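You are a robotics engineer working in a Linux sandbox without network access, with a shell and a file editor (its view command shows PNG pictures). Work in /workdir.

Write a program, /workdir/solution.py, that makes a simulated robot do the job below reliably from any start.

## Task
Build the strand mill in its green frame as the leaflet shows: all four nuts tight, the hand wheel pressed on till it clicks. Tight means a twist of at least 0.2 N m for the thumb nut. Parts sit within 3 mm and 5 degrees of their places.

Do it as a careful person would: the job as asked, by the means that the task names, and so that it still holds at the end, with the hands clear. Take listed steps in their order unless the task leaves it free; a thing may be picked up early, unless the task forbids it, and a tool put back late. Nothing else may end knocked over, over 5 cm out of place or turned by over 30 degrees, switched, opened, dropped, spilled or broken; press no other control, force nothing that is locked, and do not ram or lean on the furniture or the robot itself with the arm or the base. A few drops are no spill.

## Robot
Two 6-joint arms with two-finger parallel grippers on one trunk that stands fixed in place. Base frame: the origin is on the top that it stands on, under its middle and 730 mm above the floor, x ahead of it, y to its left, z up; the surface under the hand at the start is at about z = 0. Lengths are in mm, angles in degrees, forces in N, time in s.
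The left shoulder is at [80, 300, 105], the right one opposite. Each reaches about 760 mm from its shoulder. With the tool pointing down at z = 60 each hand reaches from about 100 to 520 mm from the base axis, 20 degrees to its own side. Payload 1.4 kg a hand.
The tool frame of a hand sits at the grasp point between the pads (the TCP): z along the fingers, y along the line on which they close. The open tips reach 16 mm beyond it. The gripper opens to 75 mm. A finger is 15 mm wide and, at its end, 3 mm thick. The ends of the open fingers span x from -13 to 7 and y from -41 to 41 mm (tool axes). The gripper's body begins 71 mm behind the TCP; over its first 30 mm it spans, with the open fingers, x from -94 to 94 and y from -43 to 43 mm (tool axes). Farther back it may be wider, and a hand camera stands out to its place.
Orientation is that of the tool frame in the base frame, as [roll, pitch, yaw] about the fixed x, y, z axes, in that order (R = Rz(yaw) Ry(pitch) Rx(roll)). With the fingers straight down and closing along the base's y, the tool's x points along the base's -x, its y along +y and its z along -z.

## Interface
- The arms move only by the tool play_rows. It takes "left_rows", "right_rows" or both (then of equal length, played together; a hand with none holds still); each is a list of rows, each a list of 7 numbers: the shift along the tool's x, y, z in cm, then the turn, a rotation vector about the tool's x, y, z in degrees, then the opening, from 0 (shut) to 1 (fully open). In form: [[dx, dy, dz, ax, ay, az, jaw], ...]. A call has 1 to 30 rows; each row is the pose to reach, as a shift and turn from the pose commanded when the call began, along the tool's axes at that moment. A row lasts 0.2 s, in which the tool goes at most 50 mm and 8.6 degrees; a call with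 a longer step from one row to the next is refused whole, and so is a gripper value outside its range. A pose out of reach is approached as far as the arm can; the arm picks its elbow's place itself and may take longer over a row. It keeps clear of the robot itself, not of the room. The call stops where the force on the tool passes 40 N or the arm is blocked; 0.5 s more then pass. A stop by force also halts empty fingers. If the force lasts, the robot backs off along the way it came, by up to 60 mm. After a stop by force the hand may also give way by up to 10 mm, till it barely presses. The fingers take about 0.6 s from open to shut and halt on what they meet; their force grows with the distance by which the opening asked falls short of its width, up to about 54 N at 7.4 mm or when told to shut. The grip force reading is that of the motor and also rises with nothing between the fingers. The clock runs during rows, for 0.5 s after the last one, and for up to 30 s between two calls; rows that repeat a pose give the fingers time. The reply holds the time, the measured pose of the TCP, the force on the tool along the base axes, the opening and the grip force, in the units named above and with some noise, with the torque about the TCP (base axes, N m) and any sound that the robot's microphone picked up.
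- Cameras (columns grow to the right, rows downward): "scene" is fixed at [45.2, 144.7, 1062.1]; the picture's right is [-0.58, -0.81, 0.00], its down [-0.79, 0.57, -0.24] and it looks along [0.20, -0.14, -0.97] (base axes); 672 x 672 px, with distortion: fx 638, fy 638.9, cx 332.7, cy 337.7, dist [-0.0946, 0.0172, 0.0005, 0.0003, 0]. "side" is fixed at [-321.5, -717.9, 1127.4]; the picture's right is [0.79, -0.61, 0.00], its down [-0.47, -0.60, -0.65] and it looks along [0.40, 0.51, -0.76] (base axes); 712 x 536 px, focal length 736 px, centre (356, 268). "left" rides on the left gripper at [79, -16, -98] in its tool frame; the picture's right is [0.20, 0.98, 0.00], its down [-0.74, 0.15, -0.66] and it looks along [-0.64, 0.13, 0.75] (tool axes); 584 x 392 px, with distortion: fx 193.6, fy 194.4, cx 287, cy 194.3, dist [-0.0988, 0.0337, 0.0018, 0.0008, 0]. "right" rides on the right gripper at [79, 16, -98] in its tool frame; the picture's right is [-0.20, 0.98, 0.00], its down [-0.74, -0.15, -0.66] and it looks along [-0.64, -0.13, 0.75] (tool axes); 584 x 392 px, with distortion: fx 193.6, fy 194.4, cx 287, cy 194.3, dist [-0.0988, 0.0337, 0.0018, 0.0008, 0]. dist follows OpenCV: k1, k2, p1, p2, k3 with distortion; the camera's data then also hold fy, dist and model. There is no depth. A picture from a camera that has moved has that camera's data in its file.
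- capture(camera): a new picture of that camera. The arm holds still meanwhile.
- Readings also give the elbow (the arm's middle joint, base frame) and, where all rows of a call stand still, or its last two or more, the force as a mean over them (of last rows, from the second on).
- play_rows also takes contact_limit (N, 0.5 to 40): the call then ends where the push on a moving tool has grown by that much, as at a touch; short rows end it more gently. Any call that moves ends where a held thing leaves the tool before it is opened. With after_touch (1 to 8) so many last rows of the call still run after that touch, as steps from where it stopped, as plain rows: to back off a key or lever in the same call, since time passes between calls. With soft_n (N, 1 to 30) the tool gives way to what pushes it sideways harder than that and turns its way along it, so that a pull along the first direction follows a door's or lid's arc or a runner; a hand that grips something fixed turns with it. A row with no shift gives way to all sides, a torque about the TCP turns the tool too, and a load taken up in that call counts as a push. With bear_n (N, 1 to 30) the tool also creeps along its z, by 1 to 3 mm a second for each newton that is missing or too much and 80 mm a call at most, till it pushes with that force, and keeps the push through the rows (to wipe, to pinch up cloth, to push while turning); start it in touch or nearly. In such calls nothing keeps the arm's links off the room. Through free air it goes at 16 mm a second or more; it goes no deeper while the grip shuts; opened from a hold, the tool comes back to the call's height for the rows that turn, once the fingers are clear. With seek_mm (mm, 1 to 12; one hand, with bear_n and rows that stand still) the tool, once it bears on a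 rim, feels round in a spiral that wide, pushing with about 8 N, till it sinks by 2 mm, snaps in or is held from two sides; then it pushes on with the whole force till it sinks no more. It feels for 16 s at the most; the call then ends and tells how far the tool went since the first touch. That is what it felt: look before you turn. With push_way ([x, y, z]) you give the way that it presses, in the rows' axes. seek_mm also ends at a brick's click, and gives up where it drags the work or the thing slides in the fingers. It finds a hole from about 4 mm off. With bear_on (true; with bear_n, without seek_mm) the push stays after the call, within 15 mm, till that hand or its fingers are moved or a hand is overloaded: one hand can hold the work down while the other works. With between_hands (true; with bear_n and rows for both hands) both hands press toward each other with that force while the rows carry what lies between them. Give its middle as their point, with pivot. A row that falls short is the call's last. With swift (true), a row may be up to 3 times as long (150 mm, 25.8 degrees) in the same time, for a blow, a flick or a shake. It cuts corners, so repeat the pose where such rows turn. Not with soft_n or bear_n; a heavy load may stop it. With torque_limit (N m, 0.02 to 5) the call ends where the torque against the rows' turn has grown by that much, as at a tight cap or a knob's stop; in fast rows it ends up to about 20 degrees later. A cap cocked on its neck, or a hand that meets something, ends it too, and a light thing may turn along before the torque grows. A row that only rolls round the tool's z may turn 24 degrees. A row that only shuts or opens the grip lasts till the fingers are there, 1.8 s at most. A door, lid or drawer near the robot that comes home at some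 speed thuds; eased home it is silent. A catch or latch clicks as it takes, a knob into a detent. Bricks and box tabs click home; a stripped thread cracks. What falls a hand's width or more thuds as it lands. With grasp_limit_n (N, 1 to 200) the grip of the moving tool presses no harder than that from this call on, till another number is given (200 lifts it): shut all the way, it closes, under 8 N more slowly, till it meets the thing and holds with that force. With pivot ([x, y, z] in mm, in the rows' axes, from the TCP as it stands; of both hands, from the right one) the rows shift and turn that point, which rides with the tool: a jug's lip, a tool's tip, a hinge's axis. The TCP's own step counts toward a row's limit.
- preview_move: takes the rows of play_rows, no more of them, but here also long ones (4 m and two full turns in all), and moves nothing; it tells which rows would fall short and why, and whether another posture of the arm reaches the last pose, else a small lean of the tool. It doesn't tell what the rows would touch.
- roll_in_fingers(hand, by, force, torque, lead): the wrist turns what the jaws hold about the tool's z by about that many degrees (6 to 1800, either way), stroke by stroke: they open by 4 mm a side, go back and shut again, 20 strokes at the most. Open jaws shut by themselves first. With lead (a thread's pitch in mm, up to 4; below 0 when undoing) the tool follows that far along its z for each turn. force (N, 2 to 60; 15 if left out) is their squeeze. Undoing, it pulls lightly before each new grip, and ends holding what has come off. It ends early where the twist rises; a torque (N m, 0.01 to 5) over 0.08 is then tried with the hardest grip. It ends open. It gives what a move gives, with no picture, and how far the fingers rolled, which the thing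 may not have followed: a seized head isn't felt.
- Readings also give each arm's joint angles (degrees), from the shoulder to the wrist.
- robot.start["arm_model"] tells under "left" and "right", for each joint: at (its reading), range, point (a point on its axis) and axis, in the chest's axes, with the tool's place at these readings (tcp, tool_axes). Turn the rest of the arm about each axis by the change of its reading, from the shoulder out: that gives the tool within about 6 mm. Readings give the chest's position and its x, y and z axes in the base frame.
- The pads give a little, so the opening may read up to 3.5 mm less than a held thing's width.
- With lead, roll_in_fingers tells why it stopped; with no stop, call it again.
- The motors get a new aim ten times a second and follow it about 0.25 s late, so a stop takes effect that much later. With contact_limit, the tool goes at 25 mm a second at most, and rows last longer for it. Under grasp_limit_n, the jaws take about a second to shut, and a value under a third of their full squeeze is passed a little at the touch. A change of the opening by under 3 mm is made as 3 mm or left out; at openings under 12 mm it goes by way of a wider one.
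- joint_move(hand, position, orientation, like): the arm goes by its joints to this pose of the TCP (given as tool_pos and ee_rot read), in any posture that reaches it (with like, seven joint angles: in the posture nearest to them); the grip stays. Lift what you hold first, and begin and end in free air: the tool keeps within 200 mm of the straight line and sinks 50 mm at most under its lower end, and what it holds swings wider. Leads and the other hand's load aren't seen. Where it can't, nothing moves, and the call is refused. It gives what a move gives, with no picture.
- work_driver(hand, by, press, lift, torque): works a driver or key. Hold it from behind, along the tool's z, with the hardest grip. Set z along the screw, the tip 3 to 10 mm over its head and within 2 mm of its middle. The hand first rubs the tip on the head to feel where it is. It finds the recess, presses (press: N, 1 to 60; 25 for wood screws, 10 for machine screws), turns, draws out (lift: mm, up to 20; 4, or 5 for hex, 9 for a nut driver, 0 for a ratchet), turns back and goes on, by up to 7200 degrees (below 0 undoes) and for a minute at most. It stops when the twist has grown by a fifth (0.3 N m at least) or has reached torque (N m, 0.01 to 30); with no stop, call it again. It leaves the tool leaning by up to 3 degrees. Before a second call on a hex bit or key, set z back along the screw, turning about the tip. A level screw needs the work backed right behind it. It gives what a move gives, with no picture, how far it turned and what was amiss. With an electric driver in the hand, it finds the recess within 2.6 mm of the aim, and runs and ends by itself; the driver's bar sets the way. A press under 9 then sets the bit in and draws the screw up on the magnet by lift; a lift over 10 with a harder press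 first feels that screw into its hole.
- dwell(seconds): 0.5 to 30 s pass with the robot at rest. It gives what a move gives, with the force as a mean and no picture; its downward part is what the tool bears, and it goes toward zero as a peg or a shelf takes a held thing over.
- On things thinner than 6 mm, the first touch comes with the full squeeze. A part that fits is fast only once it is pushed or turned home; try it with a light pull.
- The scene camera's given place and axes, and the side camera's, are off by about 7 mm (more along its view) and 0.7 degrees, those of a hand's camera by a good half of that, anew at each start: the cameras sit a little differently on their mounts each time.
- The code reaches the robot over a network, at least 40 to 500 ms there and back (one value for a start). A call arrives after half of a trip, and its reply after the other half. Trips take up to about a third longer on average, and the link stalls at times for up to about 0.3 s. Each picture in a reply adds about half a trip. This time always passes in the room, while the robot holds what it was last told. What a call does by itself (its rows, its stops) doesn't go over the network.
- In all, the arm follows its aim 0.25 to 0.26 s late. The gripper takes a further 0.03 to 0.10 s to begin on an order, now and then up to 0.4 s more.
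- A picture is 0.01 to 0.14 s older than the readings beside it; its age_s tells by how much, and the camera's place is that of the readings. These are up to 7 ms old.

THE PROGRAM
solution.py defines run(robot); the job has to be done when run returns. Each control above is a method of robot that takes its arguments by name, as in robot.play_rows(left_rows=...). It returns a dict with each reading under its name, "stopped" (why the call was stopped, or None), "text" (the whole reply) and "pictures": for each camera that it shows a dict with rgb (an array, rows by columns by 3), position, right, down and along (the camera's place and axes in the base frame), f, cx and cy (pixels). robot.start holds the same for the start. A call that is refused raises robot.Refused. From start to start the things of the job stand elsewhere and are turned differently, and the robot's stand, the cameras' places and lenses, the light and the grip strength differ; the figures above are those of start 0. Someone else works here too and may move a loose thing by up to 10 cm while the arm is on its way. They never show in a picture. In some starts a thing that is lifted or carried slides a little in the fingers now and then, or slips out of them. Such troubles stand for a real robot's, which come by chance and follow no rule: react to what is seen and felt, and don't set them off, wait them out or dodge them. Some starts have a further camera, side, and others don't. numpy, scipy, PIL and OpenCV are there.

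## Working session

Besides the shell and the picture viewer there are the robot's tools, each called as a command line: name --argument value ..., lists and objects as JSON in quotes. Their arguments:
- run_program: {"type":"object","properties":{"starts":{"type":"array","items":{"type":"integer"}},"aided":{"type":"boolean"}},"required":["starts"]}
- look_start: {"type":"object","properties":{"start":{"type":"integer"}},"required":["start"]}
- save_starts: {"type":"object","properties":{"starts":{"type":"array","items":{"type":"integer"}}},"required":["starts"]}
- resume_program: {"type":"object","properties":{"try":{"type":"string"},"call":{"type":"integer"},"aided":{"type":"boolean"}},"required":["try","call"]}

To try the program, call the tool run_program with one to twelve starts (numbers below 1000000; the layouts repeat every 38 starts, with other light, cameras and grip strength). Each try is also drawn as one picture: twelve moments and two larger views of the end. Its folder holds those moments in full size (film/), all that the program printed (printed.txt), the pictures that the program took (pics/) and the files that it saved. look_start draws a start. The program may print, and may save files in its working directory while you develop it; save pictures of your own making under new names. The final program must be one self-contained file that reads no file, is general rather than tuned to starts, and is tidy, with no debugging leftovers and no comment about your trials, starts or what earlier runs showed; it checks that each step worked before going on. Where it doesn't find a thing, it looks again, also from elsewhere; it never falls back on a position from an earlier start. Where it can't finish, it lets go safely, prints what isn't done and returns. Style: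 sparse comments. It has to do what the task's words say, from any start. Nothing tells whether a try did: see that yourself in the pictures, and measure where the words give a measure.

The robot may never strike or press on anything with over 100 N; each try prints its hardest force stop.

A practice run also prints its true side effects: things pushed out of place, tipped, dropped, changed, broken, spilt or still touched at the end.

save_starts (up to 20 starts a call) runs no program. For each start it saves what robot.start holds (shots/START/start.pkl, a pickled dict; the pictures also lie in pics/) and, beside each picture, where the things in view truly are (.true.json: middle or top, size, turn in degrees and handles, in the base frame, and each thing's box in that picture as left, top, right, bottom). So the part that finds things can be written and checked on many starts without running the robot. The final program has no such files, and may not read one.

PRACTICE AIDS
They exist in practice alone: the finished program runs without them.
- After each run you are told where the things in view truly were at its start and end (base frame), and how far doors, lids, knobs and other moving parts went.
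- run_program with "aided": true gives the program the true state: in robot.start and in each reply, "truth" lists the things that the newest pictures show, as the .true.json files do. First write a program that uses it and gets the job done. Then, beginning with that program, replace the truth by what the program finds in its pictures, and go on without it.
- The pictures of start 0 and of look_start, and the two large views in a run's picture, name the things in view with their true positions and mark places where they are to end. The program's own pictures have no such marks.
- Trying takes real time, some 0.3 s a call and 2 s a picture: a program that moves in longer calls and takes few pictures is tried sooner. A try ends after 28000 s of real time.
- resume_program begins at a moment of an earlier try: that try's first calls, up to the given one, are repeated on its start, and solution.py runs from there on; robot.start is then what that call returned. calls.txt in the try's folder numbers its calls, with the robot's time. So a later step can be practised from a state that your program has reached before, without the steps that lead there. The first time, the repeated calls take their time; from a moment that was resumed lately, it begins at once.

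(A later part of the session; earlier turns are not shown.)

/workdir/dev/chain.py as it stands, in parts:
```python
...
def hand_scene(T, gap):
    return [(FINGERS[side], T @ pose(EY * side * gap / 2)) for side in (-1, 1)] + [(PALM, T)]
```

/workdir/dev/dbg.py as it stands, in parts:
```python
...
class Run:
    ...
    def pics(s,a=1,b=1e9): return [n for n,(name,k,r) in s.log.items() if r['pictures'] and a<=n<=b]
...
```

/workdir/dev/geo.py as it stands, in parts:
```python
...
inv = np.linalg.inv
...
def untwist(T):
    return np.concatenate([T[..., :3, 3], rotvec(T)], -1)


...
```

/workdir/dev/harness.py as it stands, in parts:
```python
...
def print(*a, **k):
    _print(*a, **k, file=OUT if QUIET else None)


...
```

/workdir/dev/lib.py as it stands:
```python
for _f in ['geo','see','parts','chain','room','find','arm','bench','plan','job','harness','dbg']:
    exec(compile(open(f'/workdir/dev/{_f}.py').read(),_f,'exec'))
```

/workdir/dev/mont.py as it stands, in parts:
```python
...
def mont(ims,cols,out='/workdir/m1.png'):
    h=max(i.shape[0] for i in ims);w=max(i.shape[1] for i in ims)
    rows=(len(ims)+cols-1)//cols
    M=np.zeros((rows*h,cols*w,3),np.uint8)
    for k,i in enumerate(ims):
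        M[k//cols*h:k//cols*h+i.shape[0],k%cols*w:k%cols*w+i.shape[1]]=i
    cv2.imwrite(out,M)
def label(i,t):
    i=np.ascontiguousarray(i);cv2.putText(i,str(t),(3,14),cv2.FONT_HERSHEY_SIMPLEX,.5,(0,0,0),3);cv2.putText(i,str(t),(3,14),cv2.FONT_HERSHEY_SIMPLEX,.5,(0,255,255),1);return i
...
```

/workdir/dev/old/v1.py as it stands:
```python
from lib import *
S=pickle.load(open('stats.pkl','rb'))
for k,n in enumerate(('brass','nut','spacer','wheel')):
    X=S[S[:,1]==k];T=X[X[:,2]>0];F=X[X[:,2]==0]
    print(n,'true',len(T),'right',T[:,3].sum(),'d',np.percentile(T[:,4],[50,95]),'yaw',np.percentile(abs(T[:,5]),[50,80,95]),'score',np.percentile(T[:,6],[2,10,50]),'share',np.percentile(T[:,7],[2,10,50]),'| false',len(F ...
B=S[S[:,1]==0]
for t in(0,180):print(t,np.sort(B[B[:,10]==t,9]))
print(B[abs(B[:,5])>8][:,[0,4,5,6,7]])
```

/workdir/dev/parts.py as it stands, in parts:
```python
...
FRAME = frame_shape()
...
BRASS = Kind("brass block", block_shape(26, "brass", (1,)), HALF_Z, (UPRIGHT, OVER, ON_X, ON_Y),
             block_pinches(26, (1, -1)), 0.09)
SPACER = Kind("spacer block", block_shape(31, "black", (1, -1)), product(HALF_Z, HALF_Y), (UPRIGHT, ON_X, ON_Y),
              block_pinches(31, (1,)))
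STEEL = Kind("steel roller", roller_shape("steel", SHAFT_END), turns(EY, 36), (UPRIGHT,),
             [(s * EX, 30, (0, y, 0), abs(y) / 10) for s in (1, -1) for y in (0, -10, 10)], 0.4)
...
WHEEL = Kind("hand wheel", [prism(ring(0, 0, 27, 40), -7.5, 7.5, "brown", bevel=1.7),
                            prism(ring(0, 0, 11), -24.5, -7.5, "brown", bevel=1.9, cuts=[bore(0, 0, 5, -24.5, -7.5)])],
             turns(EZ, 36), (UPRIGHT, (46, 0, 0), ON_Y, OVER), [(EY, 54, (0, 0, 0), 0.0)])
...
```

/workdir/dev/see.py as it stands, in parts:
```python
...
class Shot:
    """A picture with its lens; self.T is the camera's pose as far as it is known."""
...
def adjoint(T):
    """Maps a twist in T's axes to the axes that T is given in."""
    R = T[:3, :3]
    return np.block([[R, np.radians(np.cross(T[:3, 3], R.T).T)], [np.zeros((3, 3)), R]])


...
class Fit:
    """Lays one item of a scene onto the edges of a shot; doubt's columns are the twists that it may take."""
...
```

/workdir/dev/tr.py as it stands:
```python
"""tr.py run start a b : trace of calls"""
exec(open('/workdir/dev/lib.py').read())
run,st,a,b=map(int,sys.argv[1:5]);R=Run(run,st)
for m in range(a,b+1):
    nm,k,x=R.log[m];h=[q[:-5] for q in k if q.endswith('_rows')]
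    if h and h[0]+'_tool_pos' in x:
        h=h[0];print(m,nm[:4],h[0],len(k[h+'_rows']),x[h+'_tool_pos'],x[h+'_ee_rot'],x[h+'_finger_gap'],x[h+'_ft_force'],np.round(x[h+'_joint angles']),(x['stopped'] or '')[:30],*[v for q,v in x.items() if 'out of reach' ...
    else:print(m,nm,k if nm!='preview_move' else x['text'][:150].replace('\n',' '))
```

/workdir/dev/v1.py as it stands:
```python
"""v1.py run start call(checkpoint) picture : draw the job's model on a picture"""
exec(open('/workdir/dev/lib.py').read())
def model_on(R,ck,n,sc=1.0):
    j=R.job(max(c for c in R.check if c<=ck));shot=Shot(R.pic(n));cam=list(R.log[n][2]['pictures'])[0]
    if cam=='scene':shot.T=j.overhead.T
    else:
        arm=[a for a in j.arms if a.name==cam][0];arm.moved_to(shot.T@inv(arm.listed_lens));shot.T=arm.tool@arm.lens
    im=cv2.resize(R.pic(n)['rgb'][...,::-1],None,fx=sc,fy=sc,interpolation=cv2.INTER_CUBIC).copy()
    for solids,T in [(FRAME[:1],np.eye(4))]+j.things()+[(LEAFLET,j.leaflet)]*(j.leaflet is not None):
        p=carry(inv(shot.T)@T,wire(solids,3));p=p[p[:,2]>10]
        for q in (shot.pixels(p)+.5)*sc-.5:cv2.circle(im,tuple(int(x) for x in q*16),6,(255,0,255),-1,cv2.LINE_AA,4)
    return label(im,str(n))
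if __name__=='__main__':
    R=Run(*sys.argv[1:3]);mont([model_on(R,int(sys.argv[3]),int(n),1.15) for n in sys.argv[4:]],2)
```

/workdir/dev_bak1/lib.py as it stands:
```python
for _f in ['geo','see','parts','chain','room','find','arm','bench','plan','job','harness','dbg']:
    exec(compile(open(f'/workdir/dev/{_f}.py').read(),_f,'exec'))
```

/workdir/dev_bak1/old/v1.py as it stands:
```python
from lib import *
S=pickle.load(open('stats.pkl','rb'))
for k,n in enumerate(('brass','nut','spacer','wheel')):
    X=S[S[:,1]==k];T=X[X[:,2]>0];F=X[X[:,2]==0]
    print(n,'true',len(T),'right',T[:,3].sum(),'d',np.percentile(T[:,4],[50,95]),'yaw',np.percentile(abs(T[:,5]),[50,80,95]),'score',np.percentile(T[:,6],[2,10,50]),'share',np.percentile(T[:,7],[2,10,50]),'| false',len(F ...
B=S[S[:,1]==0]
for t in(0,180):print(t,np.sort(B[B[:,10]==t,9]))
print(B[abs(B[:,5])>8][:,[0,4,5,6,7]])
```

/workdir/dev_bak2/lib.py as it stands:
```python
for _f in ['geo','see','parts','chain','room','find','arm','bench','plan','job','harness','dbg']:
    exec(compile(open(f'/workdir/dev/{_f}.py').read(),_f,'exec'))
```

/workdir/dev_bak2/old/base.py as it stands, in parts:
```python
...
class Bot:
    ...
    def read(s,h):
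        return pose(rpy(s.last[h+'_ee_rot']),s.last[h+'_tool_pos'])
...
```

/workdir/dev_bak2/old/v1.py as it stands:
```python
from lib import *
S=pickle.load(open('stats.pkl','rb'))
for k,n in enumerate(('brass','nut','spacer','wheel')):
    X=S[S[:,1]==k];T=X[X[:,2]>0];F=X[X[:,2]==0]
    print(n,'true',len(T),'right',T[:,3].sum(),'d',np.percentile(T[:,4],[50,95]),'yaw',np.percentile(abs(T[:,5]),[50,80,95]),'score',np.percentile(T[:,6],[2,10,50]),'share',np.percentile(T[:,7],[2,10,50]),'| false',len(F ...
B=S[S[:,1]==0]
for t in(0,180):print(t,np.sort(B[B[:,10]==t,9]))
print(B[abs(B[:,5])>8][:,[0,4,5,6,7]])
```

```bash
cd /workdir/dev; f(){ awk -v a="$2" -v b="$3" 'NR>=a&&NR<=b' ../runs/025_start$1/out.txt | grep -v -e '  frame' -e '  spot' | cut -c1-150; }; n=$(grep -n 'plan hand wheel' ../runs/025_start6/out.txt | tail -1 | cut -d: -f1); f 6 $n 9999 | grep -v 'press 13.5' | head -42;  n=$(grep -n 'peck.* 774' ../runs/025_start1/out.txt | tail -1 | cut -d: -f1); f 1 $((n-10)) 9999 | head -34; n=$(grep -n 'TROUBLE 240' ../runs/025_start1/out.txt | tail -1 | cut -d: -f1); f 1 $((n-12)) $((n+12))
```

```text
plan hand wheel [-231.89 -193.32   24.5 ] right hand wheel 8 0.0
  locate hand wheel 0.52 a0.90 n119 s2.0 True 948 [ 0.49 -0.87 -0.11] [ 3.18  0.34  1.08 -0.34  0.69  0.41]
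  locate hand wheel 0.50 a0.90 n110 s1.0 True 950 [-0.03 -0.44  1.23] [ 0.11 -0.15  0.34  0.05  0.18 -0.01]
  locate hand wheel 0.46 a0.78 n115 s1.3 True 953 [-0.1   0.43  2.54] [ 0.19 -0.07  0.24  0.01  0.27  0.04]
  gap 52.0 54 51.0
  grip 0.42 n92 s2.2 956 [-0.88 -0.14 -0.19 -0.12 -0.5   0.14] free 0.46 n102 [-0.48 -0.04 -1.13 -0.29 -1.99  0.23]
  grip 0.47 n102 s1.4 960 [-0.21  0.15  0.2   0.14 -0.09 -0.18] free 0.50 n105 [-0.27  0.24  0.3   0.35 -0.03 -0.6 ]
  hover 31 [-0.05 -1.46  0.11  0.09  0.01  0.05] -> [-1.96 -2.05 -1.42 -0.19  0.04  0.15]
  grip 0.46 n99 s0.7 965 [ 0.44 -0.06 -0.26  0.02 -0.13 -0.01] free 0.46 n98 [ 0.49 -0.06 -0.37  0.01 -0.37  0.  ]
  hover 20 [-0.59  0.66  0.11  0.01 -0.12  0.22] -> [-0.36  0.4   0.81  0.05  0.37 -0.16]
  press 11.0 lag [-1.1   0.88 -2.01] force [-1.1 -3.   1.1] 967
  press 8.5 lag [-1.79  2.62 -1.79] force [-2.9 -6.   1.3] 968
>> peck hand wheel [1.79 0.   1.79] -3.9 968
  press 11.0 lag [ 0.69  0.61 -1.8 ] force [-0.2 -1.1 -0.4] 973
  press 8.5 lag [-0.62  2.32 -0.77] force [-2.8 -6.4  2.5] 974
  press 6.0 lag [-2.12  4.24  0.05] force [ -3.2 -10.5   0.6] 975
>> peck hand wheel [ 2.12  0.   -0.05] -4.8 975
  press 11.0 lag [ 0.75  0.23 -1.37] force [-0.3 -3.7 -1.7] 980
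  press 8.5 lag [-0.56  2.14 -0.67] force [-3.7 -7.8  1.7] 981
  press 6.0 lag [-2.57  4.19  0.57] force [ -2.9 -11.    2.6] 982
>> peck hand wheel [ 2.57  0.   -0.57] -4.8 982
  press 11.0 lag [ 0.72  0.42 -2.11] force [-0.8 -2.2  1.4] 987
  press 8.5 lag [-1.08  2.06 -1.49] force [-2.2 -7.8  2.1] 988
  press 6.0 lag [-2.4   4.3  -0.38] force [ -4.3 -12.2   3.2] 989
>> peck hand wheel [2.4  0.   0.38] -4.7 989
  press 11.0 lag [ 0.61  0.36 -2.94] force [-1.1 -3.4  1.1] 994
  press 8.5 lag [-0.69  2.28 -2.22] force [-2.5 -7.3  2.8] 995
  press 6.0 lag [-2.81  4.33 -1.1 ] force [ -3.4 -12.7   2.9] 996
>> peck hand wheel [2.31 0.   1.1 ] -4.7 996
  press 11.0 lag [ 0.77  0.79 -1.4 ] force [-1.1 -0.6  1.3] 1001
  press 8.5 lag [-0.72  2.26 -1.29] force [-3.  -6.6  2.3] 1002
  press 6.0 lag [-2.84  4.12 -0.29] force [ -5.8 -12.4   3.2] 1003
>> peck hand wheel [2.34 0.   0.29] -4.9 1003
  press 11.0 lag [ 1.01  1.02 -0.4 ] force [ 0.6 -0.3  1. ] 1007
  press 8.5 lag [-0.38  2.48 -0.4 ] force [-2.4 -5.   1.4] 1008
  press 6.0 lag [-1.44  2.91  1.4 ] force [-1.1 -2.6  0.2] 1009
hand wheel right felt [ 0.94  0.   -1.4 ] 1009
  press 4.0 lag [-0.49  1.69  1.07] force [-0.8 -1.4  2.5] 1010
  press 2.0 lag [-0.13  1.43  0.82] force [-0.5 -1.3  0.8] 1011
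  press 0.0 lag [-0.08  1.7   0.43] force [-0.5 -1.8  0.3] 1012
  press -2.0 lag [-0.14  1.99  0.06] force [-0.5 -0.8 -0.2] 1013
  press -4.0 lag [-0.22  2.81  0.37] force [-3.3 -6.1  1.6] 1014
  gap 23.8 25.1 52.3
  grip 0.89 n76 s1.0 762 [ 0.22 -0.15 -0.55  0.04 -0.03 -0.  ] free 0.89 n78 [ 0.35 -0.19 -0.71  0.21 -0.06 -0.03]
  grip 0.81 n66 s0.5 767 [ 0.08 -0.09 -0.03  0.02 -0.03 -0.01] free 0.82 n68 [ 0.09 -0.1  -0.01  0.12 -0.2  -0.05]
  hover 27 [-0.65  0.49  0.64 -0.14  0.   -0.14] -> [ 0.95 -0.34  0.34  0.06 -0.04  0.13]
  grip 0.84 n57 s0.4 772 [-0.02 -0.08  0.07  0.02 -0.03 -0.  ] free 0.84 n59 [-0.01 -0.1   0.09  0.11 -0.26 -0.03]
  hover 16 [ 0.05  0.6   0.29 -0.03 -0.15 -0.06] -> [ 0.74  0.24 -0.01 -0.01 -0.19  0.16]
  press 9.5 lag [-0.07 -0.96 -2.09] force [ 1.  -0.8  4.7] 773
  press 7.0 lag [ 0.08 -0.79 -4.18] force [ 0.6 -1.3  9.3] 774
>> peck front left thumb nut [-0.08  0.79  0.  ] 0.2 774
  press 9.5 lag [ 0.14 -1.05 -1.68] force [ 0.1 -1.   8.4] 777
  press 7.0 lag [-0.53 -1.02 -3.47] force [ 0.3  0.1 13.4] 778
>> peck front left thumb nut [0.53 0.02 0.  ] -0.5 778
  press 9.5 lag [ 1.2  -0.22 -2.3 ] force [ 1.8 -1.4  6.1] 782
  press 7.0 lag [ 0.93 -0.26 -3.96] force [ 0.1 -0.5 11.5] 783
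>> peck front left thumb nut [-1.93 -0.74  0.  ] -0.0 783
  press 9.5 lag [ 0.86 -0.69 -1.86] force [ 0.5 -0.7  8.1] 787
  press 7.0 lag [ 0.74 -0.67 -3.84] force [-0.3 -0.8 11. ] 788
>> peck front left thumb nut [-0.74 -0.83  0.  ] -0.2 788
  press 9.5 lag [ 0.58 -0.06 -1.75] force [ 0.8 -1.7  8.7] 790
  press 7.0 lag [ 0.66  0.05 -3.94] force [-0.2 -0.5 10.1] 791
>> peck front left thumb nut [ 0.34 -1.55  0.  ] -0.1 791
  press 9.5 lag [ 1.67 -1.44 -2.02] force [-0.1 -0.1  4.9] 795
  press 7.0 lag [ 1.64 -1.31 -4.1 ] force [ 1.3 -0.7  9.9] 796
>> peck front left thumb nut [-3.14  2.31  0.  ] 0.1 796
  press 9.5 lag [-0.12 -1.15 -2.13] force [ 1.1 -1.3  6. ] 800
  press 7.0 lag [-0.44 -1.29 -3.81] force [ 0.2 -0.4 10.4] 801
>> peck front left thumb nut [2.44 1.29 0.  ] -0.2 801
  press 9.5 lag [0.64 0.56 0.28] force [ 2.1 -1.   0.8] 804
  press 7.0 lag [-0.01  0.97  0.99] force [ 2.2 -1.7  3.4] 805
front left thumb nut left felt [-1.49  0.03  0.  ] 805
  press 3.5 lag [ 0.16 -0.2  -1.59] force [ 1.4 -1.5  9.8] 806
  press 5.5 lag [-0.24 -0.39  0.01] force [-0.2  0.2  2.3] 807
# 809 done t=1439
stroke front left thumb nut left 19 lean 20
  grip 0.82 n95 s0.8 229 [ 0.1   0.03 -0.04  0.15  0.02  0.01] free 0.82 n107 [ 0.37  0.21 -0.47  0.56 -0.14 -0.  ]
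  hover 73 [ 0.24  0.84  0.59 -0.28  0.16  0.21] -> [ 0.28  0.31  0.32  0.13 -0.19 -0.13]
  grip 0.80 n91 s0.7 234 [-0.02  0.03  0.03  0.12  0.    0.04] free 0.81 n104 [ 0.28  0.18 -0.4   0.5  -0.14  0.07]
  hover 62 [-0.22  0.65 -0.17 -0.13 -0.01  0.18] -> [ 0.69  0.37  0.19  0.09 -0.07 -0.12]
  press 55.5 lag [ 0.91  0.73 -0.62] force [1.4 3.  0.9] 235
  press 53.0 lag [ 1.1  -0.19 -1.4 ] force [1.6 1.5 1.1] 236
  press 50.5 lag [ 0.46 -0.04 -2.14] force [0.6 2.6 0.9] 237
  press 48.0 lag [ 0.59 -0.24 -2.83] force [2.6 2.3 1.5] 238
left spacer block right felt [-0.59  0.24  0.  ] 238
  press 39.7 lag [ 0.28 -0.11 -3.05] force [1.7 1.9 2. ] 239
  press 41.7 lag [ 0.09  0.1  -1.37] force [ 0.7  0.  -1.2] 240
>> TROUBLE 240 the left spacer block jams on its way in
  grip 0.55 n66 s0.2 243 [ 0.18 -0.02 -0.15  0.   -0.   -0.  ] free 0.58 n71 [ 0.33 -0.03 -0.37 -0.03 -0.58  0.01]
>> set down spacer block [-194.7    53.97] -5 251
# 254 done t=469
plan spacer block [-194.7    53.97   15.5 ] left left spacer block 3 3.0
  recognise 257 [('space', '1.01/130', '1.0'), ('space', '1.01/78', '1.0'), ('thumb', '0.28/13', '1.0')]
  locate spacer block 1.01 a0.89 n147 s0.7 True 257 [ 0.44 -0.07  0.  ] [ 0.18  0.03  0.35 -0.01  0.05 -0.01]
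# 257 done t=480
plan spacer block [-194.66   53.77   15.5 ] left left spacer block 3 3.0
  locate spacer block 0.99 a0.91 n156 s0.3 True 259 [-0.38 -0.4   0.36] [ 0.09  0.01  0.09 -0.    0.04 -0.  ]
  locate spacer block 0.98 a0.91 n162 s0.4 True 261 [ 0.07  0.24 -0.01] [ 0.07 -0.    0.03 -0.03  0.07  0.01]
  locate spacer block 0.96 a0.90 n170 s0.7 True 263 [-0.14 -0.28 -0.05] [-0.08 -0.04 -0.2  -0.01  0.05 -0.  ]
  gap 18.2 18.8 52.2
```

```bash
cd /workdir/dev; for d in ../runs/02[0-35]_start*; do grep -h -A3 'held thing left\|slipped out' $d/out.txt 2>/dev/null | grep -e 'forget' | sed "s|^|$(basename $d) |"; done; tail -32 ../runs/025_start5/out.txt | cut -c1-160 | head -16
```

```text
025_start2 >> forget brass block [-135.94  183.72  103.06] 150
025_start2 >> forget steel roller [ 10.49 194.61 152.62] 682
025_start2 forget thumb nut [ 10.59 168.67   8.  ] 684
025_start2 >> forget brass block [-82.77 172.61  40.  ] 2202
025_start4 >> forget clamp bar [  1.56  44.36 164.02] 322
025_start5 >> forget brass block [ 19.13  67.52 244.34] 256
025_start6 >> forget red roller [-16.32 337.52  56.02] 235
025_start7 >> forget red roller [-15.86 337.06  55.91] 219
025_start8 >> forget red roller [-16.09 338.88  56.19] 228
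  recognise 308 [('brass', '0.52/41 0.60/59', '-1.0'), ('brass', '0.60/59 0.52/41', '-1.0'), ('brass', '0.60/35 0.52/25', '-1.0')]
  locate brass block 0.52 a0.70 n53 s0.3 True 308 [ 0.05 -0.16 -0.04] [-0.06  0.   -0.15 -0.01  0.01  0.  ]
# 308 done t=652
>> TROUBLE 308 there is no way to take a brass block
  recognise 310 [('brass', '0.63/64', '-1.0'), ('brass', '0.63/39', '-1.0'), ('brass', '0.37/26', '0.0')]
  recognise 312 [('brass', '0.48/37 0.64/64', '-1.0'), ('brass', '0.63/64 0.49/37', '-1.0'), ('brass', '0.49/22 0.64/39', '-1.0')]
  locate brass block 0.45 a0.62 n46 s0.5 True 312 [ 0.24 -0.44 -0.52] [-0.09  0.01 -0.23 -0.02 -0.01  0.01]
# 312 done t=684
>> TROUBLE 312 there is no way to take a brass block
  recognise 314 [('brass', '0.63/62', '-1.0'), ('brass', '0.62/37', '-1.0'), ('brass', '0.36/25', '0.0')]
  recognise 316 [('brass', '0.63/62 0.48/37', '-1.0'), ('brass', '0.49/37 0.62/62', '-1.0'), ('brass', '0.62/37 0.49/22', '-1.0')]
  locate brass block 0.49 a0.70 n50 s0.1 True 316 [ 0.04 -0.06 -0.09] [-0.01  0.   -0.04 -0.    0.    0.  ]
# 316 done t=715
>> TROUBLE 316 there is no way to take a brass block
  recognise 318 [('brass', '0.65/67', '-1.0'), ('brass', '0.65/40', '-1.0'), ('brass', '0.36/25', '0.0')]
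  recognise 320 [('brass', '0.52/40 0.66/67', '-1.0'), ('brass', '0.65/67 0.52/40', '-1.0'), ('brass', '0.52/24 0.66/40', '-1.0')]
```

```bash
cd /workdir/dev; for a in "6 231 236" "7 215 220" "8 224 229"; do python3 tr.py 25 $a | cut -c1-170; done; for s in 1 2 3 4 5 6 7 8; do grep -A12 'plan red roller' ../runs/025_start$s/out.txt | grep -e 'gap' -e 'plan red' | tail -3 | tr '\n' ' ' | cut -c1-220; echo; done; python3 - <<'E'
exec(open('lib.py').read())
for st,n in ((6,235),(7,219),(8,228)):
    R=Run(25,st)
    for m in R.pics(n-4,n+3):
        print(st,m,[(t['centre'],t['yaw'],t['tilt']) for t in R.log[m][2]['truth'] if 'red' in t['name']])
    print(R.log[n][2]['text'].split('\n')[-3:], R.log[n][2]['left_finger_force'], R.log[n][2]['time_s'], R.log[n-1][2]['time_s'])
E
```

```text
231 play l 2 [317.5, 442.3, 31.5] [177.8, 24.7, -88.5] 46.0 [1.4, 0.8, -0.3] [-23.   5.   0. 120.  47. 114.  67.] 
232 play l 2 [317.9, 443.2, 32.0] [177.7, 25.0, -88.6] 46.0 [-2.1, -0.8, -0.9] [-23.   5.   0. 120.  47. 114.  67.] 
233 capture {'camera': 'left'}
234 play l 3 [317.8, 443.5, 32.2] [177.6, 25.0, -88.6] 28.8 [2.5, 0.4, -0.3] [-23.   5.   0. 120.  47. 114.  67.] 
235 play l 5 [318.8, 444.4, 63.5] [177.9, 25.2, -88.4] 0.0 [-1.7, 0.2, -0.8] [-23.   3.   0. 115.  54. 114.  67.] stopped in row 5 (left hand): 
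236 play l 12 [139.9, 465.1, 316.6] [179.9, 48.2, -113.5] 0.0 [0.9, 0.2, -2.2] [-62. -35.   0.  90.  77.  94.   3.] 
215 capture {'camera': 'left'}
216 play l 4 [318.0, 394.8, 33.5] [-179.4, 23.9, -87.4] 46.0 [0.7, -0.2, 1.9] [-15.   1.   0. 124.  49. 113.  77.] 
217 capture {'camera': 'left'}
218 play l 3 [318.8, 395.2, 33.0] [-179.2, 23.9, -87.2] 28.9 [-2.7, -0.5, -0.4] [-15.   1.   0. 124.  49. 113.  76.] 
219 play l 5 [319.7, 395.2, 64.2] [-179.2, 24.0, -87.3] 0.0 [-1.7, -0.1, -1.4] [-15.  -1.   0. 119.  56. 113.  77.] stopped in row 5 (left hand): 
220 play l 12 [148.3, 467.5, 321.5] [-177.4, 50.5, -113.2] 0.0 [1.3, -0.7, 1.7] [-62. -36.   0.  91.  74.  91.   3.] 
224 play l 2 [315.7, 340.5, 32.5] [-179.5, 20.4, -90.4] 46.0 [-1.3, 0.1, -0.5] [ -5.  -1.   0. 126.  52. 110.  84.] 
225 play l 2 [316.6, 341.5, 32.5] [-179.4, 20.4, -90.2] 46.0 [-1.0, -1.0, -1.0] [ -6.  -1.   0. 126.  52. 110.  84.] 
226 capture {'camera': 'left'}
227 play l 3 [316.8, 342.9, 33.2] [-179.3, 20.4, -89.9] 28.9 [-0.4, 0.2, -0.2] [ -6.  -1.   0. 125.  52. 110.  84.] 
228 play l 5 [318.2, 343.7, 64.6] [-179.4, 20.4, -89.8] 0.0 [-0.5, -0.3, -1.7] [ -6.  -2.   0. 120.  60. 110.  84.] stopped in row 5 (left hand): 
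229 play l 13 [151.8, 463.0, 325.3] [-178.2, 51.6, -118.3] 0.0 [1.4, -0.2, 1.0] [-63. -37.   0.  91.  74.  87.  -1.] 
plan red roller [-18.64 336.07  25.  ] left red roller 1 0.0 plan red roller [-17.28 335.97  25.  ] left red roller 1 0.0   gap 28.7 30 52.0 

plan red roller [-17.43 336.34  25.  ] left red roller 1 0.0 plan red roller [-17.72 337.02  25.  ] left red roller 1 0.0   gap 28.7 30 56.8 

plan red roller [-20.51 336.06  25.  ] left red roller 2 0.0 plan red roller [-19.7  336.01  25.  ] left red roller 2 0.0   gap 29.0 30 54.9 

plan red roller [-19.16 333.86  25.  ] left red roller 1 0.0 plan red roller [-19.65 334.92  25.  ] left red roller 1 0.0   gap 28.9 30 55.2 

plan red roller [-18.83 335.32  25.  ] left red roller 1 0.0 plan red roller [-17.11 336.82  25.  ] left red roller 1 0.0   gap 28.8 30 54.8 

  gap 28.8 30 50.6 plan red roller [-17.   336.52  25.48] left red roller 1 0.0   gap 28.8 30 51.4 

  gap 28.9 30 55.5 plan red roller [-18.04 337.94  25.3 ] left red roller 1 0.0   gap 28.9 30 55.6 

  gap 28.9 30 50.1 plan red roller [-19.08 339.81  25.97] left red roller 1 0.0   gap 28.9 30 50.6 

6 233 [([317.0, 445.0, 25.0], 0.0, 90)]
6 237 [([317.0, 445.0, 25.0], 0.0, 90)]
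['chest position: [0.1, -0.0, 105.0]', 'chest axes: [[1.0, 0.0, 0.0], [0.0, 1.0, 0.0], [0.0, 0.0, 1.0]]', 'stopped in row 5 (left hand): the held thing left the tool; the commanded pose is now the measured one'] 40.1 333.9 332.4
7 215 [([317.0, 395.0, 25.0], 0.0, 90)]
7 217 [([317.0, 395.0, 25.0], 0.0, 90)]
7 221 [([317.0, 395.0, 25.0], 0.0, 90)]
['chest position: [0.1, -0.1, 105.2]', 'chest axes: [[1.0, 0.0, 0.0], [0.0, 1.0, 0.0], [0.0, 0.0, 1.0]]', 'stopped in row 5 (left hand): the held thing left the tool; the commanded pose is now the measured one'] 40.6 356.1 354.4
8 226 [([317.0, 345.0, 25.0], 0.0, 90)]
8 230 [([316.0, 347.0, 25.0], 0.0, 90)]
['chest position: [-0.1, 0.0, 105.0]', 'chest axes: [[1.0, 0.0, 0.0], [0.0, 1.0, 0.0], [0.0, 0.0, 1.0]]', 'stopped in row 5 (left hand): the held thing left the tool; the commanded pose is now the measured one'] 38.7 348.7 347.2
```

```bash
cd /workdir/dev; python3 - <<'E'
exec(open('lib.py').read())
R=Run(25,6)
ims=[label(R.pic(0,c)['rgb'][...,::-1].copy(),c) for c in R.log[0][2]['pictures'] if c in('scene','side')]
for c in R.log[0][2]['pictures']: print(c,R.pic(0,c)['position'])
j=R.job(min(R.check));print(j.overhead.T[:3,3])
mont(ims,2)
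E
```

```text
scene [ 365.    77.4 1443.6]
right [ 319.3 -281.8  229.3]
left [319.5 281.  230.4]
side [-258.5 -329.8  820.8]
[  40.44  -43.27 1444.46]
```

View /workdir/m1.png

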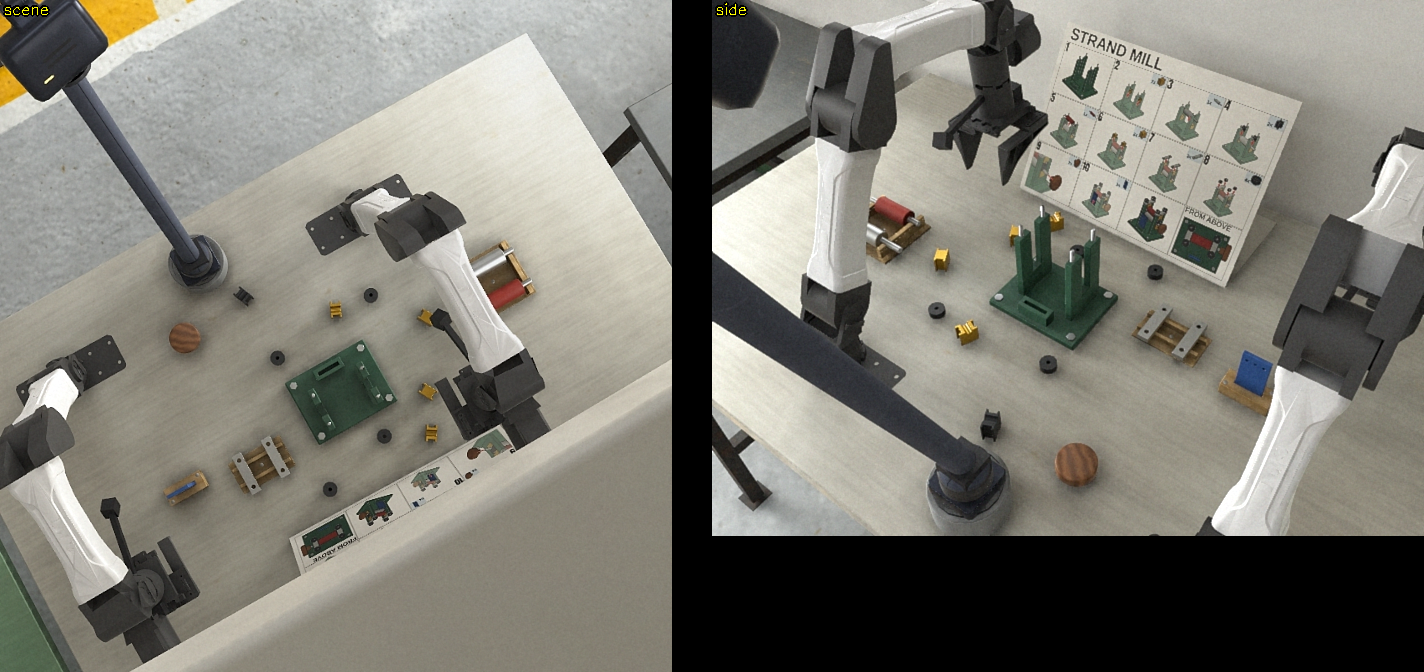

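```bash
cd /workdir/dev; grep -n 'forget\|^part' ../runs/025_start3/out.txt | head -24; grep -h forget ../runs/025_start[1245678]/out.txt | grep -v '>>' | cut -c1-80 | head -30
```

```text
8:part brass block [ 47.77 214.03  13.  ] -148 -1.0 0.71 0.36 3
10:part brass block [-55.35 156.88  13.  ] 167 -1.0 0.55 0.17 3
12:part brass block [ -1.43 109.31  13.  ] -24 1.0 0.51 0.18 3
14:part brass block [-208.86  208.15   13.  ] 166 1.0 0.44 0.23 3
16:part spacer block [-213.95  -95.14   15.5 ] 73 1.0 0.96 0.53 3
18:part spacer block [  3.37 160.49  15.5 ] 8 1.0 0.89 0.46 3
20:part thumb nut [-209.28   94.07    8.  ] 1 1.0 1.03 0.51 3
22:part thumb nut [-304.32   29.      8.  ] -1 1.0 1.03 0.53 3
24:part thumb nut [-126.5   -58.46    8.  ] 3 1.0 0.94 0.75 3
26:part thumb nut [ 112.29 -366.3     8.  ] 16 1.0 0.61 0.82 3
30:part hand wheel [-207.28 -212.08   24.5 ] -3 1.0 0.77 0.73 3
223:forget brass block [ 45.62 214.48  13.  ] 233
225:forget thumb nut [-126.59  -60.37    8.  ] 252
241:part brass block [-537.26   44.6    13.  ] 179 -1.0 0.45 0.45 289
245:forget brass block [-537.26   44.6    13.  ] 293
forget hand wheel [-235.69 -128.48   24.5 ] 913
forget brass block [ 98.89 211.05  13.  ] 28
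forget thumb nut [ 10.59 168.67   8.  ] 684
```

```bash
cd /workdir/dev; cat > v2.py <<'E'
exec(open('v1.py').read().split("if __name__")[0])
ims=[]
for st,ck,n in ((3,230,233),(3,230,252),(1,910,913),(2,680,684)):
    R=Run(25,st);ims.append(model_on(R,ck,n,1.15))
mont(ims,2)
E
python3 v2.py
```

```text
(no output)
```

View /workdir/m1.png

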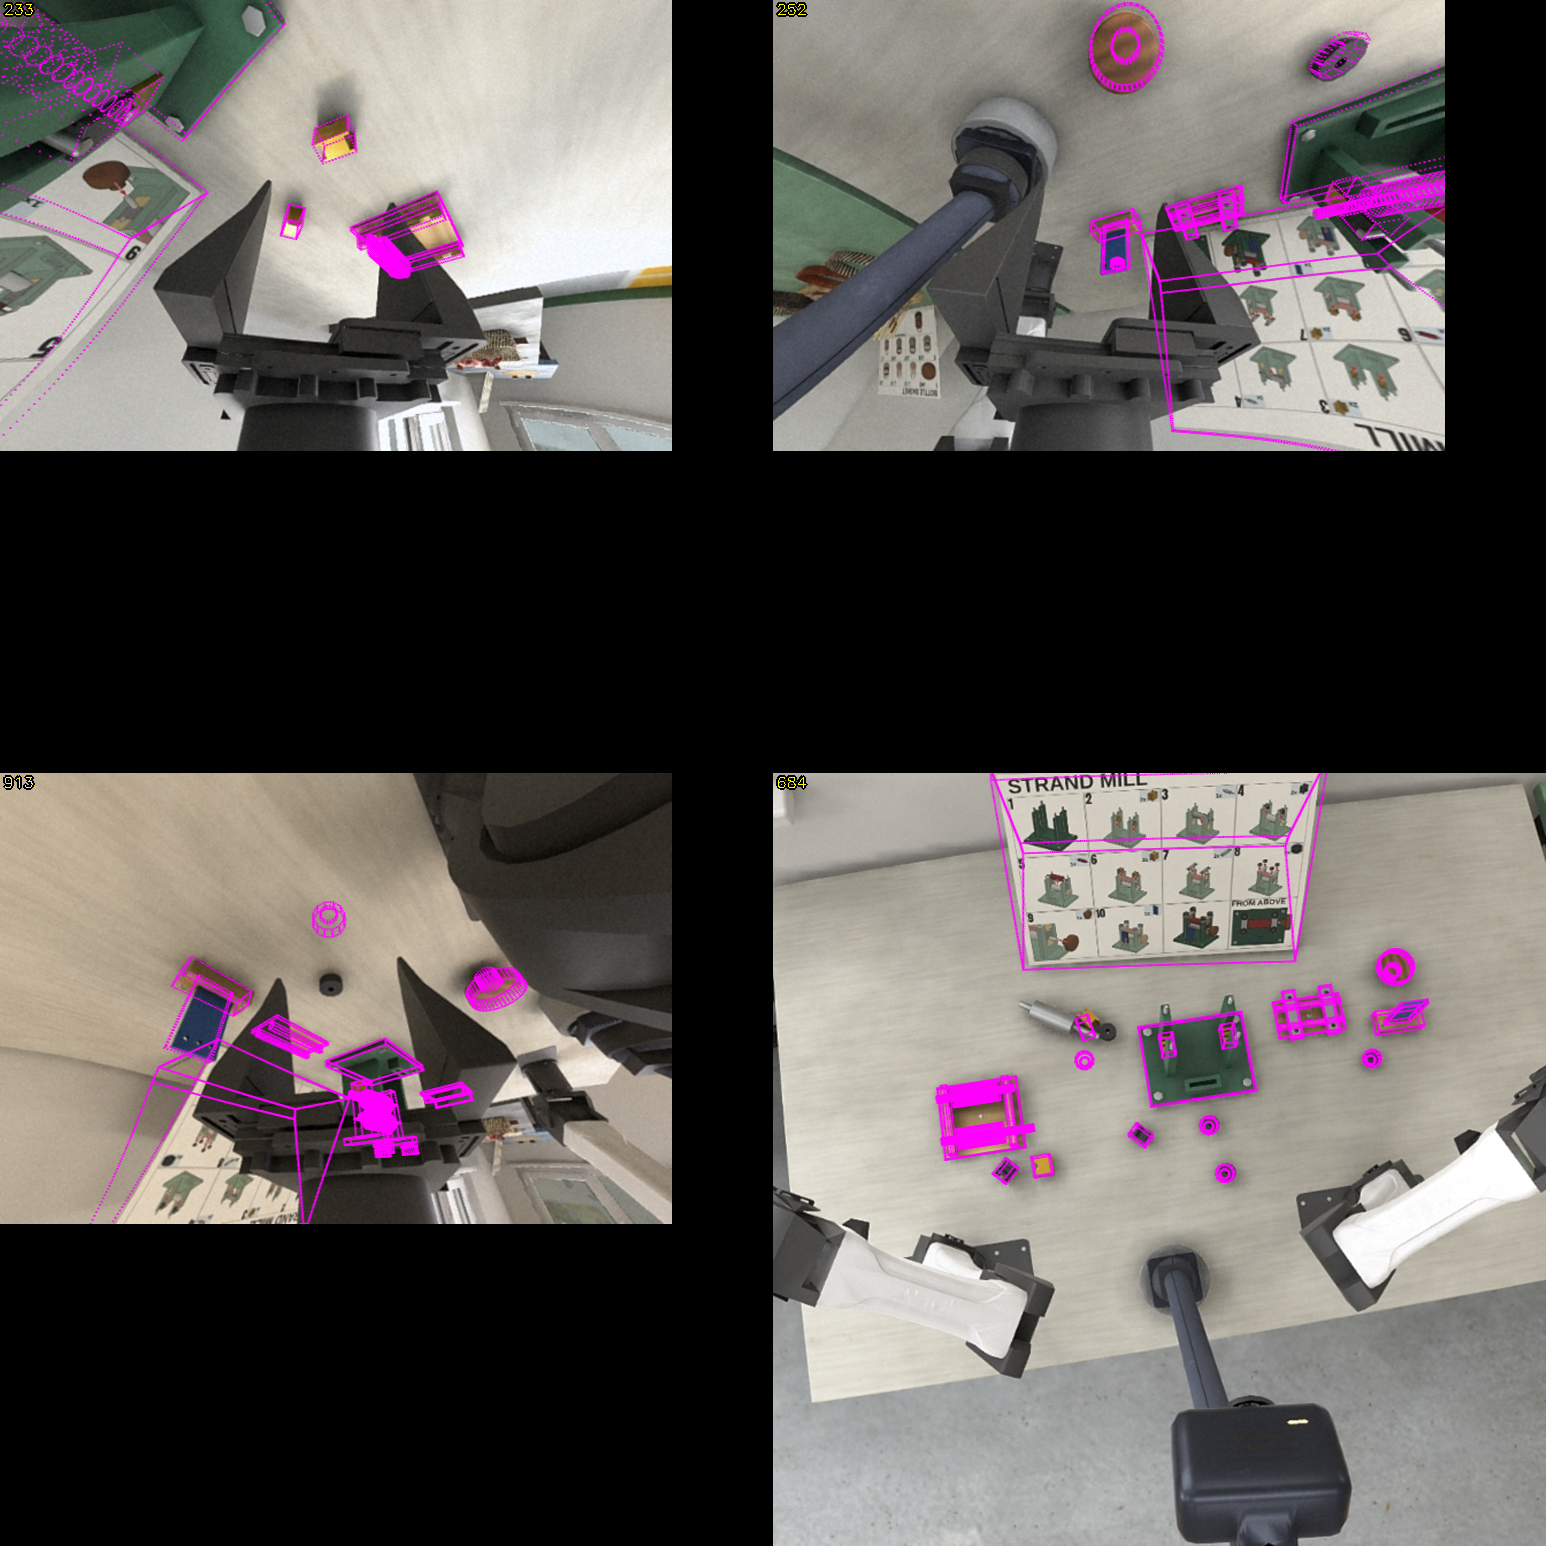

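```bash
cd /workdir/dev; cp -r /workdir/dev /workdir/dev_bak3; cat > s3.py <<'E'
exec(open('lib.py').read())
for run,st,n,kind in ((23,4,70,BRASS),(25,2,435,BRASS),(25,5,120,STEEL),(23,3,220,SPACER),(23,1,910,WHEEL),(23,2,303,BRASS),(23,5,76,BRASS),(25,2,606,BRASS)):
    R=Run(run,st);cam=list(R.log[n][2]['pictures'])[0]
    try:j=R.job(max(c for c in R.check if c<=n))
    except Exception as e: print(run,st,'thaw',e);continue
    arm=[a for a in j.arms if a.name==cam][0]
    prev=[x for x in R.notes if x[1]=='grip' and x[0]<n][-1]
    if n-prev[0]>12: prev=[x for x in R.notes if x[1]=='locate' and x[0]<n][-1]
    T=prev[5];shot=Shot(R.pic(n));gap=[R.log[m][2][cam+'_finger_gap'] for m in range(n-3,n) if m in R.log and cam+'_finger_gap' in R.log[m][2]][-1]
    others=hand_scene(inv(arm.lens),gap)+[(FRAME,x[5]) for x in R.notes if x[0]==n and x[1]=='frame']
    grip=arm.lens@T;axes=adjoint(inv(grip));print(run,st,n,kind.name)
    for d,re in (((1,.2,1,.2,.3,.2),(3,2,2)),((5,.3,5,.3,.5,.3),(9,6,4,3,2,2)),((5,.3,5,.6,4,.6),(9,6,4,3,2,2)),((5,.3,5,.6,10,.6),(9,6,4,3,2,2))):
        f=Fit(shot,[(kind.solids,T)]+others,0,axes@np.diag(d),re);print('   n%.0f'%f.count,untwist(arm.lens@f.T@inv(grip)))
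E
python3 s3.py
```

```text
23 4 70 brass block
   n28 [ 0.25 -0.01 -0.14  0.03  0.03 -0.03]
   n52 [ 3.68 -0.32  6.74  0.12  0.38 -0.11]
   n63 [ 3.13  0.03  5.36  0.08  5.13 -0.12]
   n64 [ 3.13  0.06  5.23  0.05  5.4  -0.12]
25 2 435 brass block
   n37 [-1.39  0.07 -0.27  0.02 -0.05 -0.01]
   n75 [ 2.01 -0.01  0.93 -0.03 -0.32 -0.06]
   n75 [ 1.93  0.29  0.23 -2.03 -5.19 -0.66]
   n67 [ 1.81  0.39  0.3  -2.12 -9.34 -0.39]
25 5 120 steel roller
   n68 [-0.57 -0.14  0.02  0.08  0.51  0.47]
   n79 [-0.63 -0.11  0.54  0.08  1.32  0.5 ]
   n122 [ 0.23 -0.32 -1.39  0.22  5.61 -0.16]
   n122 [ 0.24 -0.32 -1.41  0.22  5.62 -0.17]
23 3 220 spacer block
   n72 [-0.83 -0.18  0.46  0.11 -0.11 -0.12]
   n121 [-1.52 -0.26 -2.39  0.27  0.08 -0.28]
   n123 [-1.76 -0.16 -2.26  0.4   0.52 -0.49]
   n123 [-1.77 -0.16 -2.26  0.4   0.53 -0.49]
23 1 910 hand wheel
   n65 [-0.77  0.65  0.62 -0.25 -0.18  0.11]
   n85 [-0.53  0.98  0.12 -0.81 -0.64  0.51]
   n103 [-0.34  1.01 -0.24 -1.84 -0.88  0.98]
   n103 [-0.35  1.   -0.22 -1.84 -0.88  0.98]
23 2 303 brass block
   n91 [ 0.13  0.12  1.07 -0.02 -0.08  0.04]
   n92 [-0.02  0.06  1.48  0.05 -0.31  0.07]
   n105 [ 1.46  0.21  1.26  0.55 -4.46 -0.11]
   n105 [ 1.57  0.22  1.23  0.55 -4.74 -0.13]
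23 5 76 brass block
   n76 [ 0.82  0.05  1.58 -0.05 -0.01  0.01]
   n77 [ 0.47  0.16  2.18 -0.06 -0.1   0.05]
   n77 [ 1.04  0.11  2.19 -0.17 -1.95  0.19]
   n77 [ 0.93  0.12  2.19 -0.16 -1.63  0.17]
25 2 606 brass block
   n48 [-0.96  0.07  0.8  -0.01 -0.12 -0.02]
   n49 [-1.67 -0.1   1.54 -0.02 -0.15 -0.05]
   n50 [-1.22 -0.01  1.12  0.05 -0.91 -0.24]
   n51 [-1.36 -0.03  1.26  0.07 -0.91 -0.24]
```

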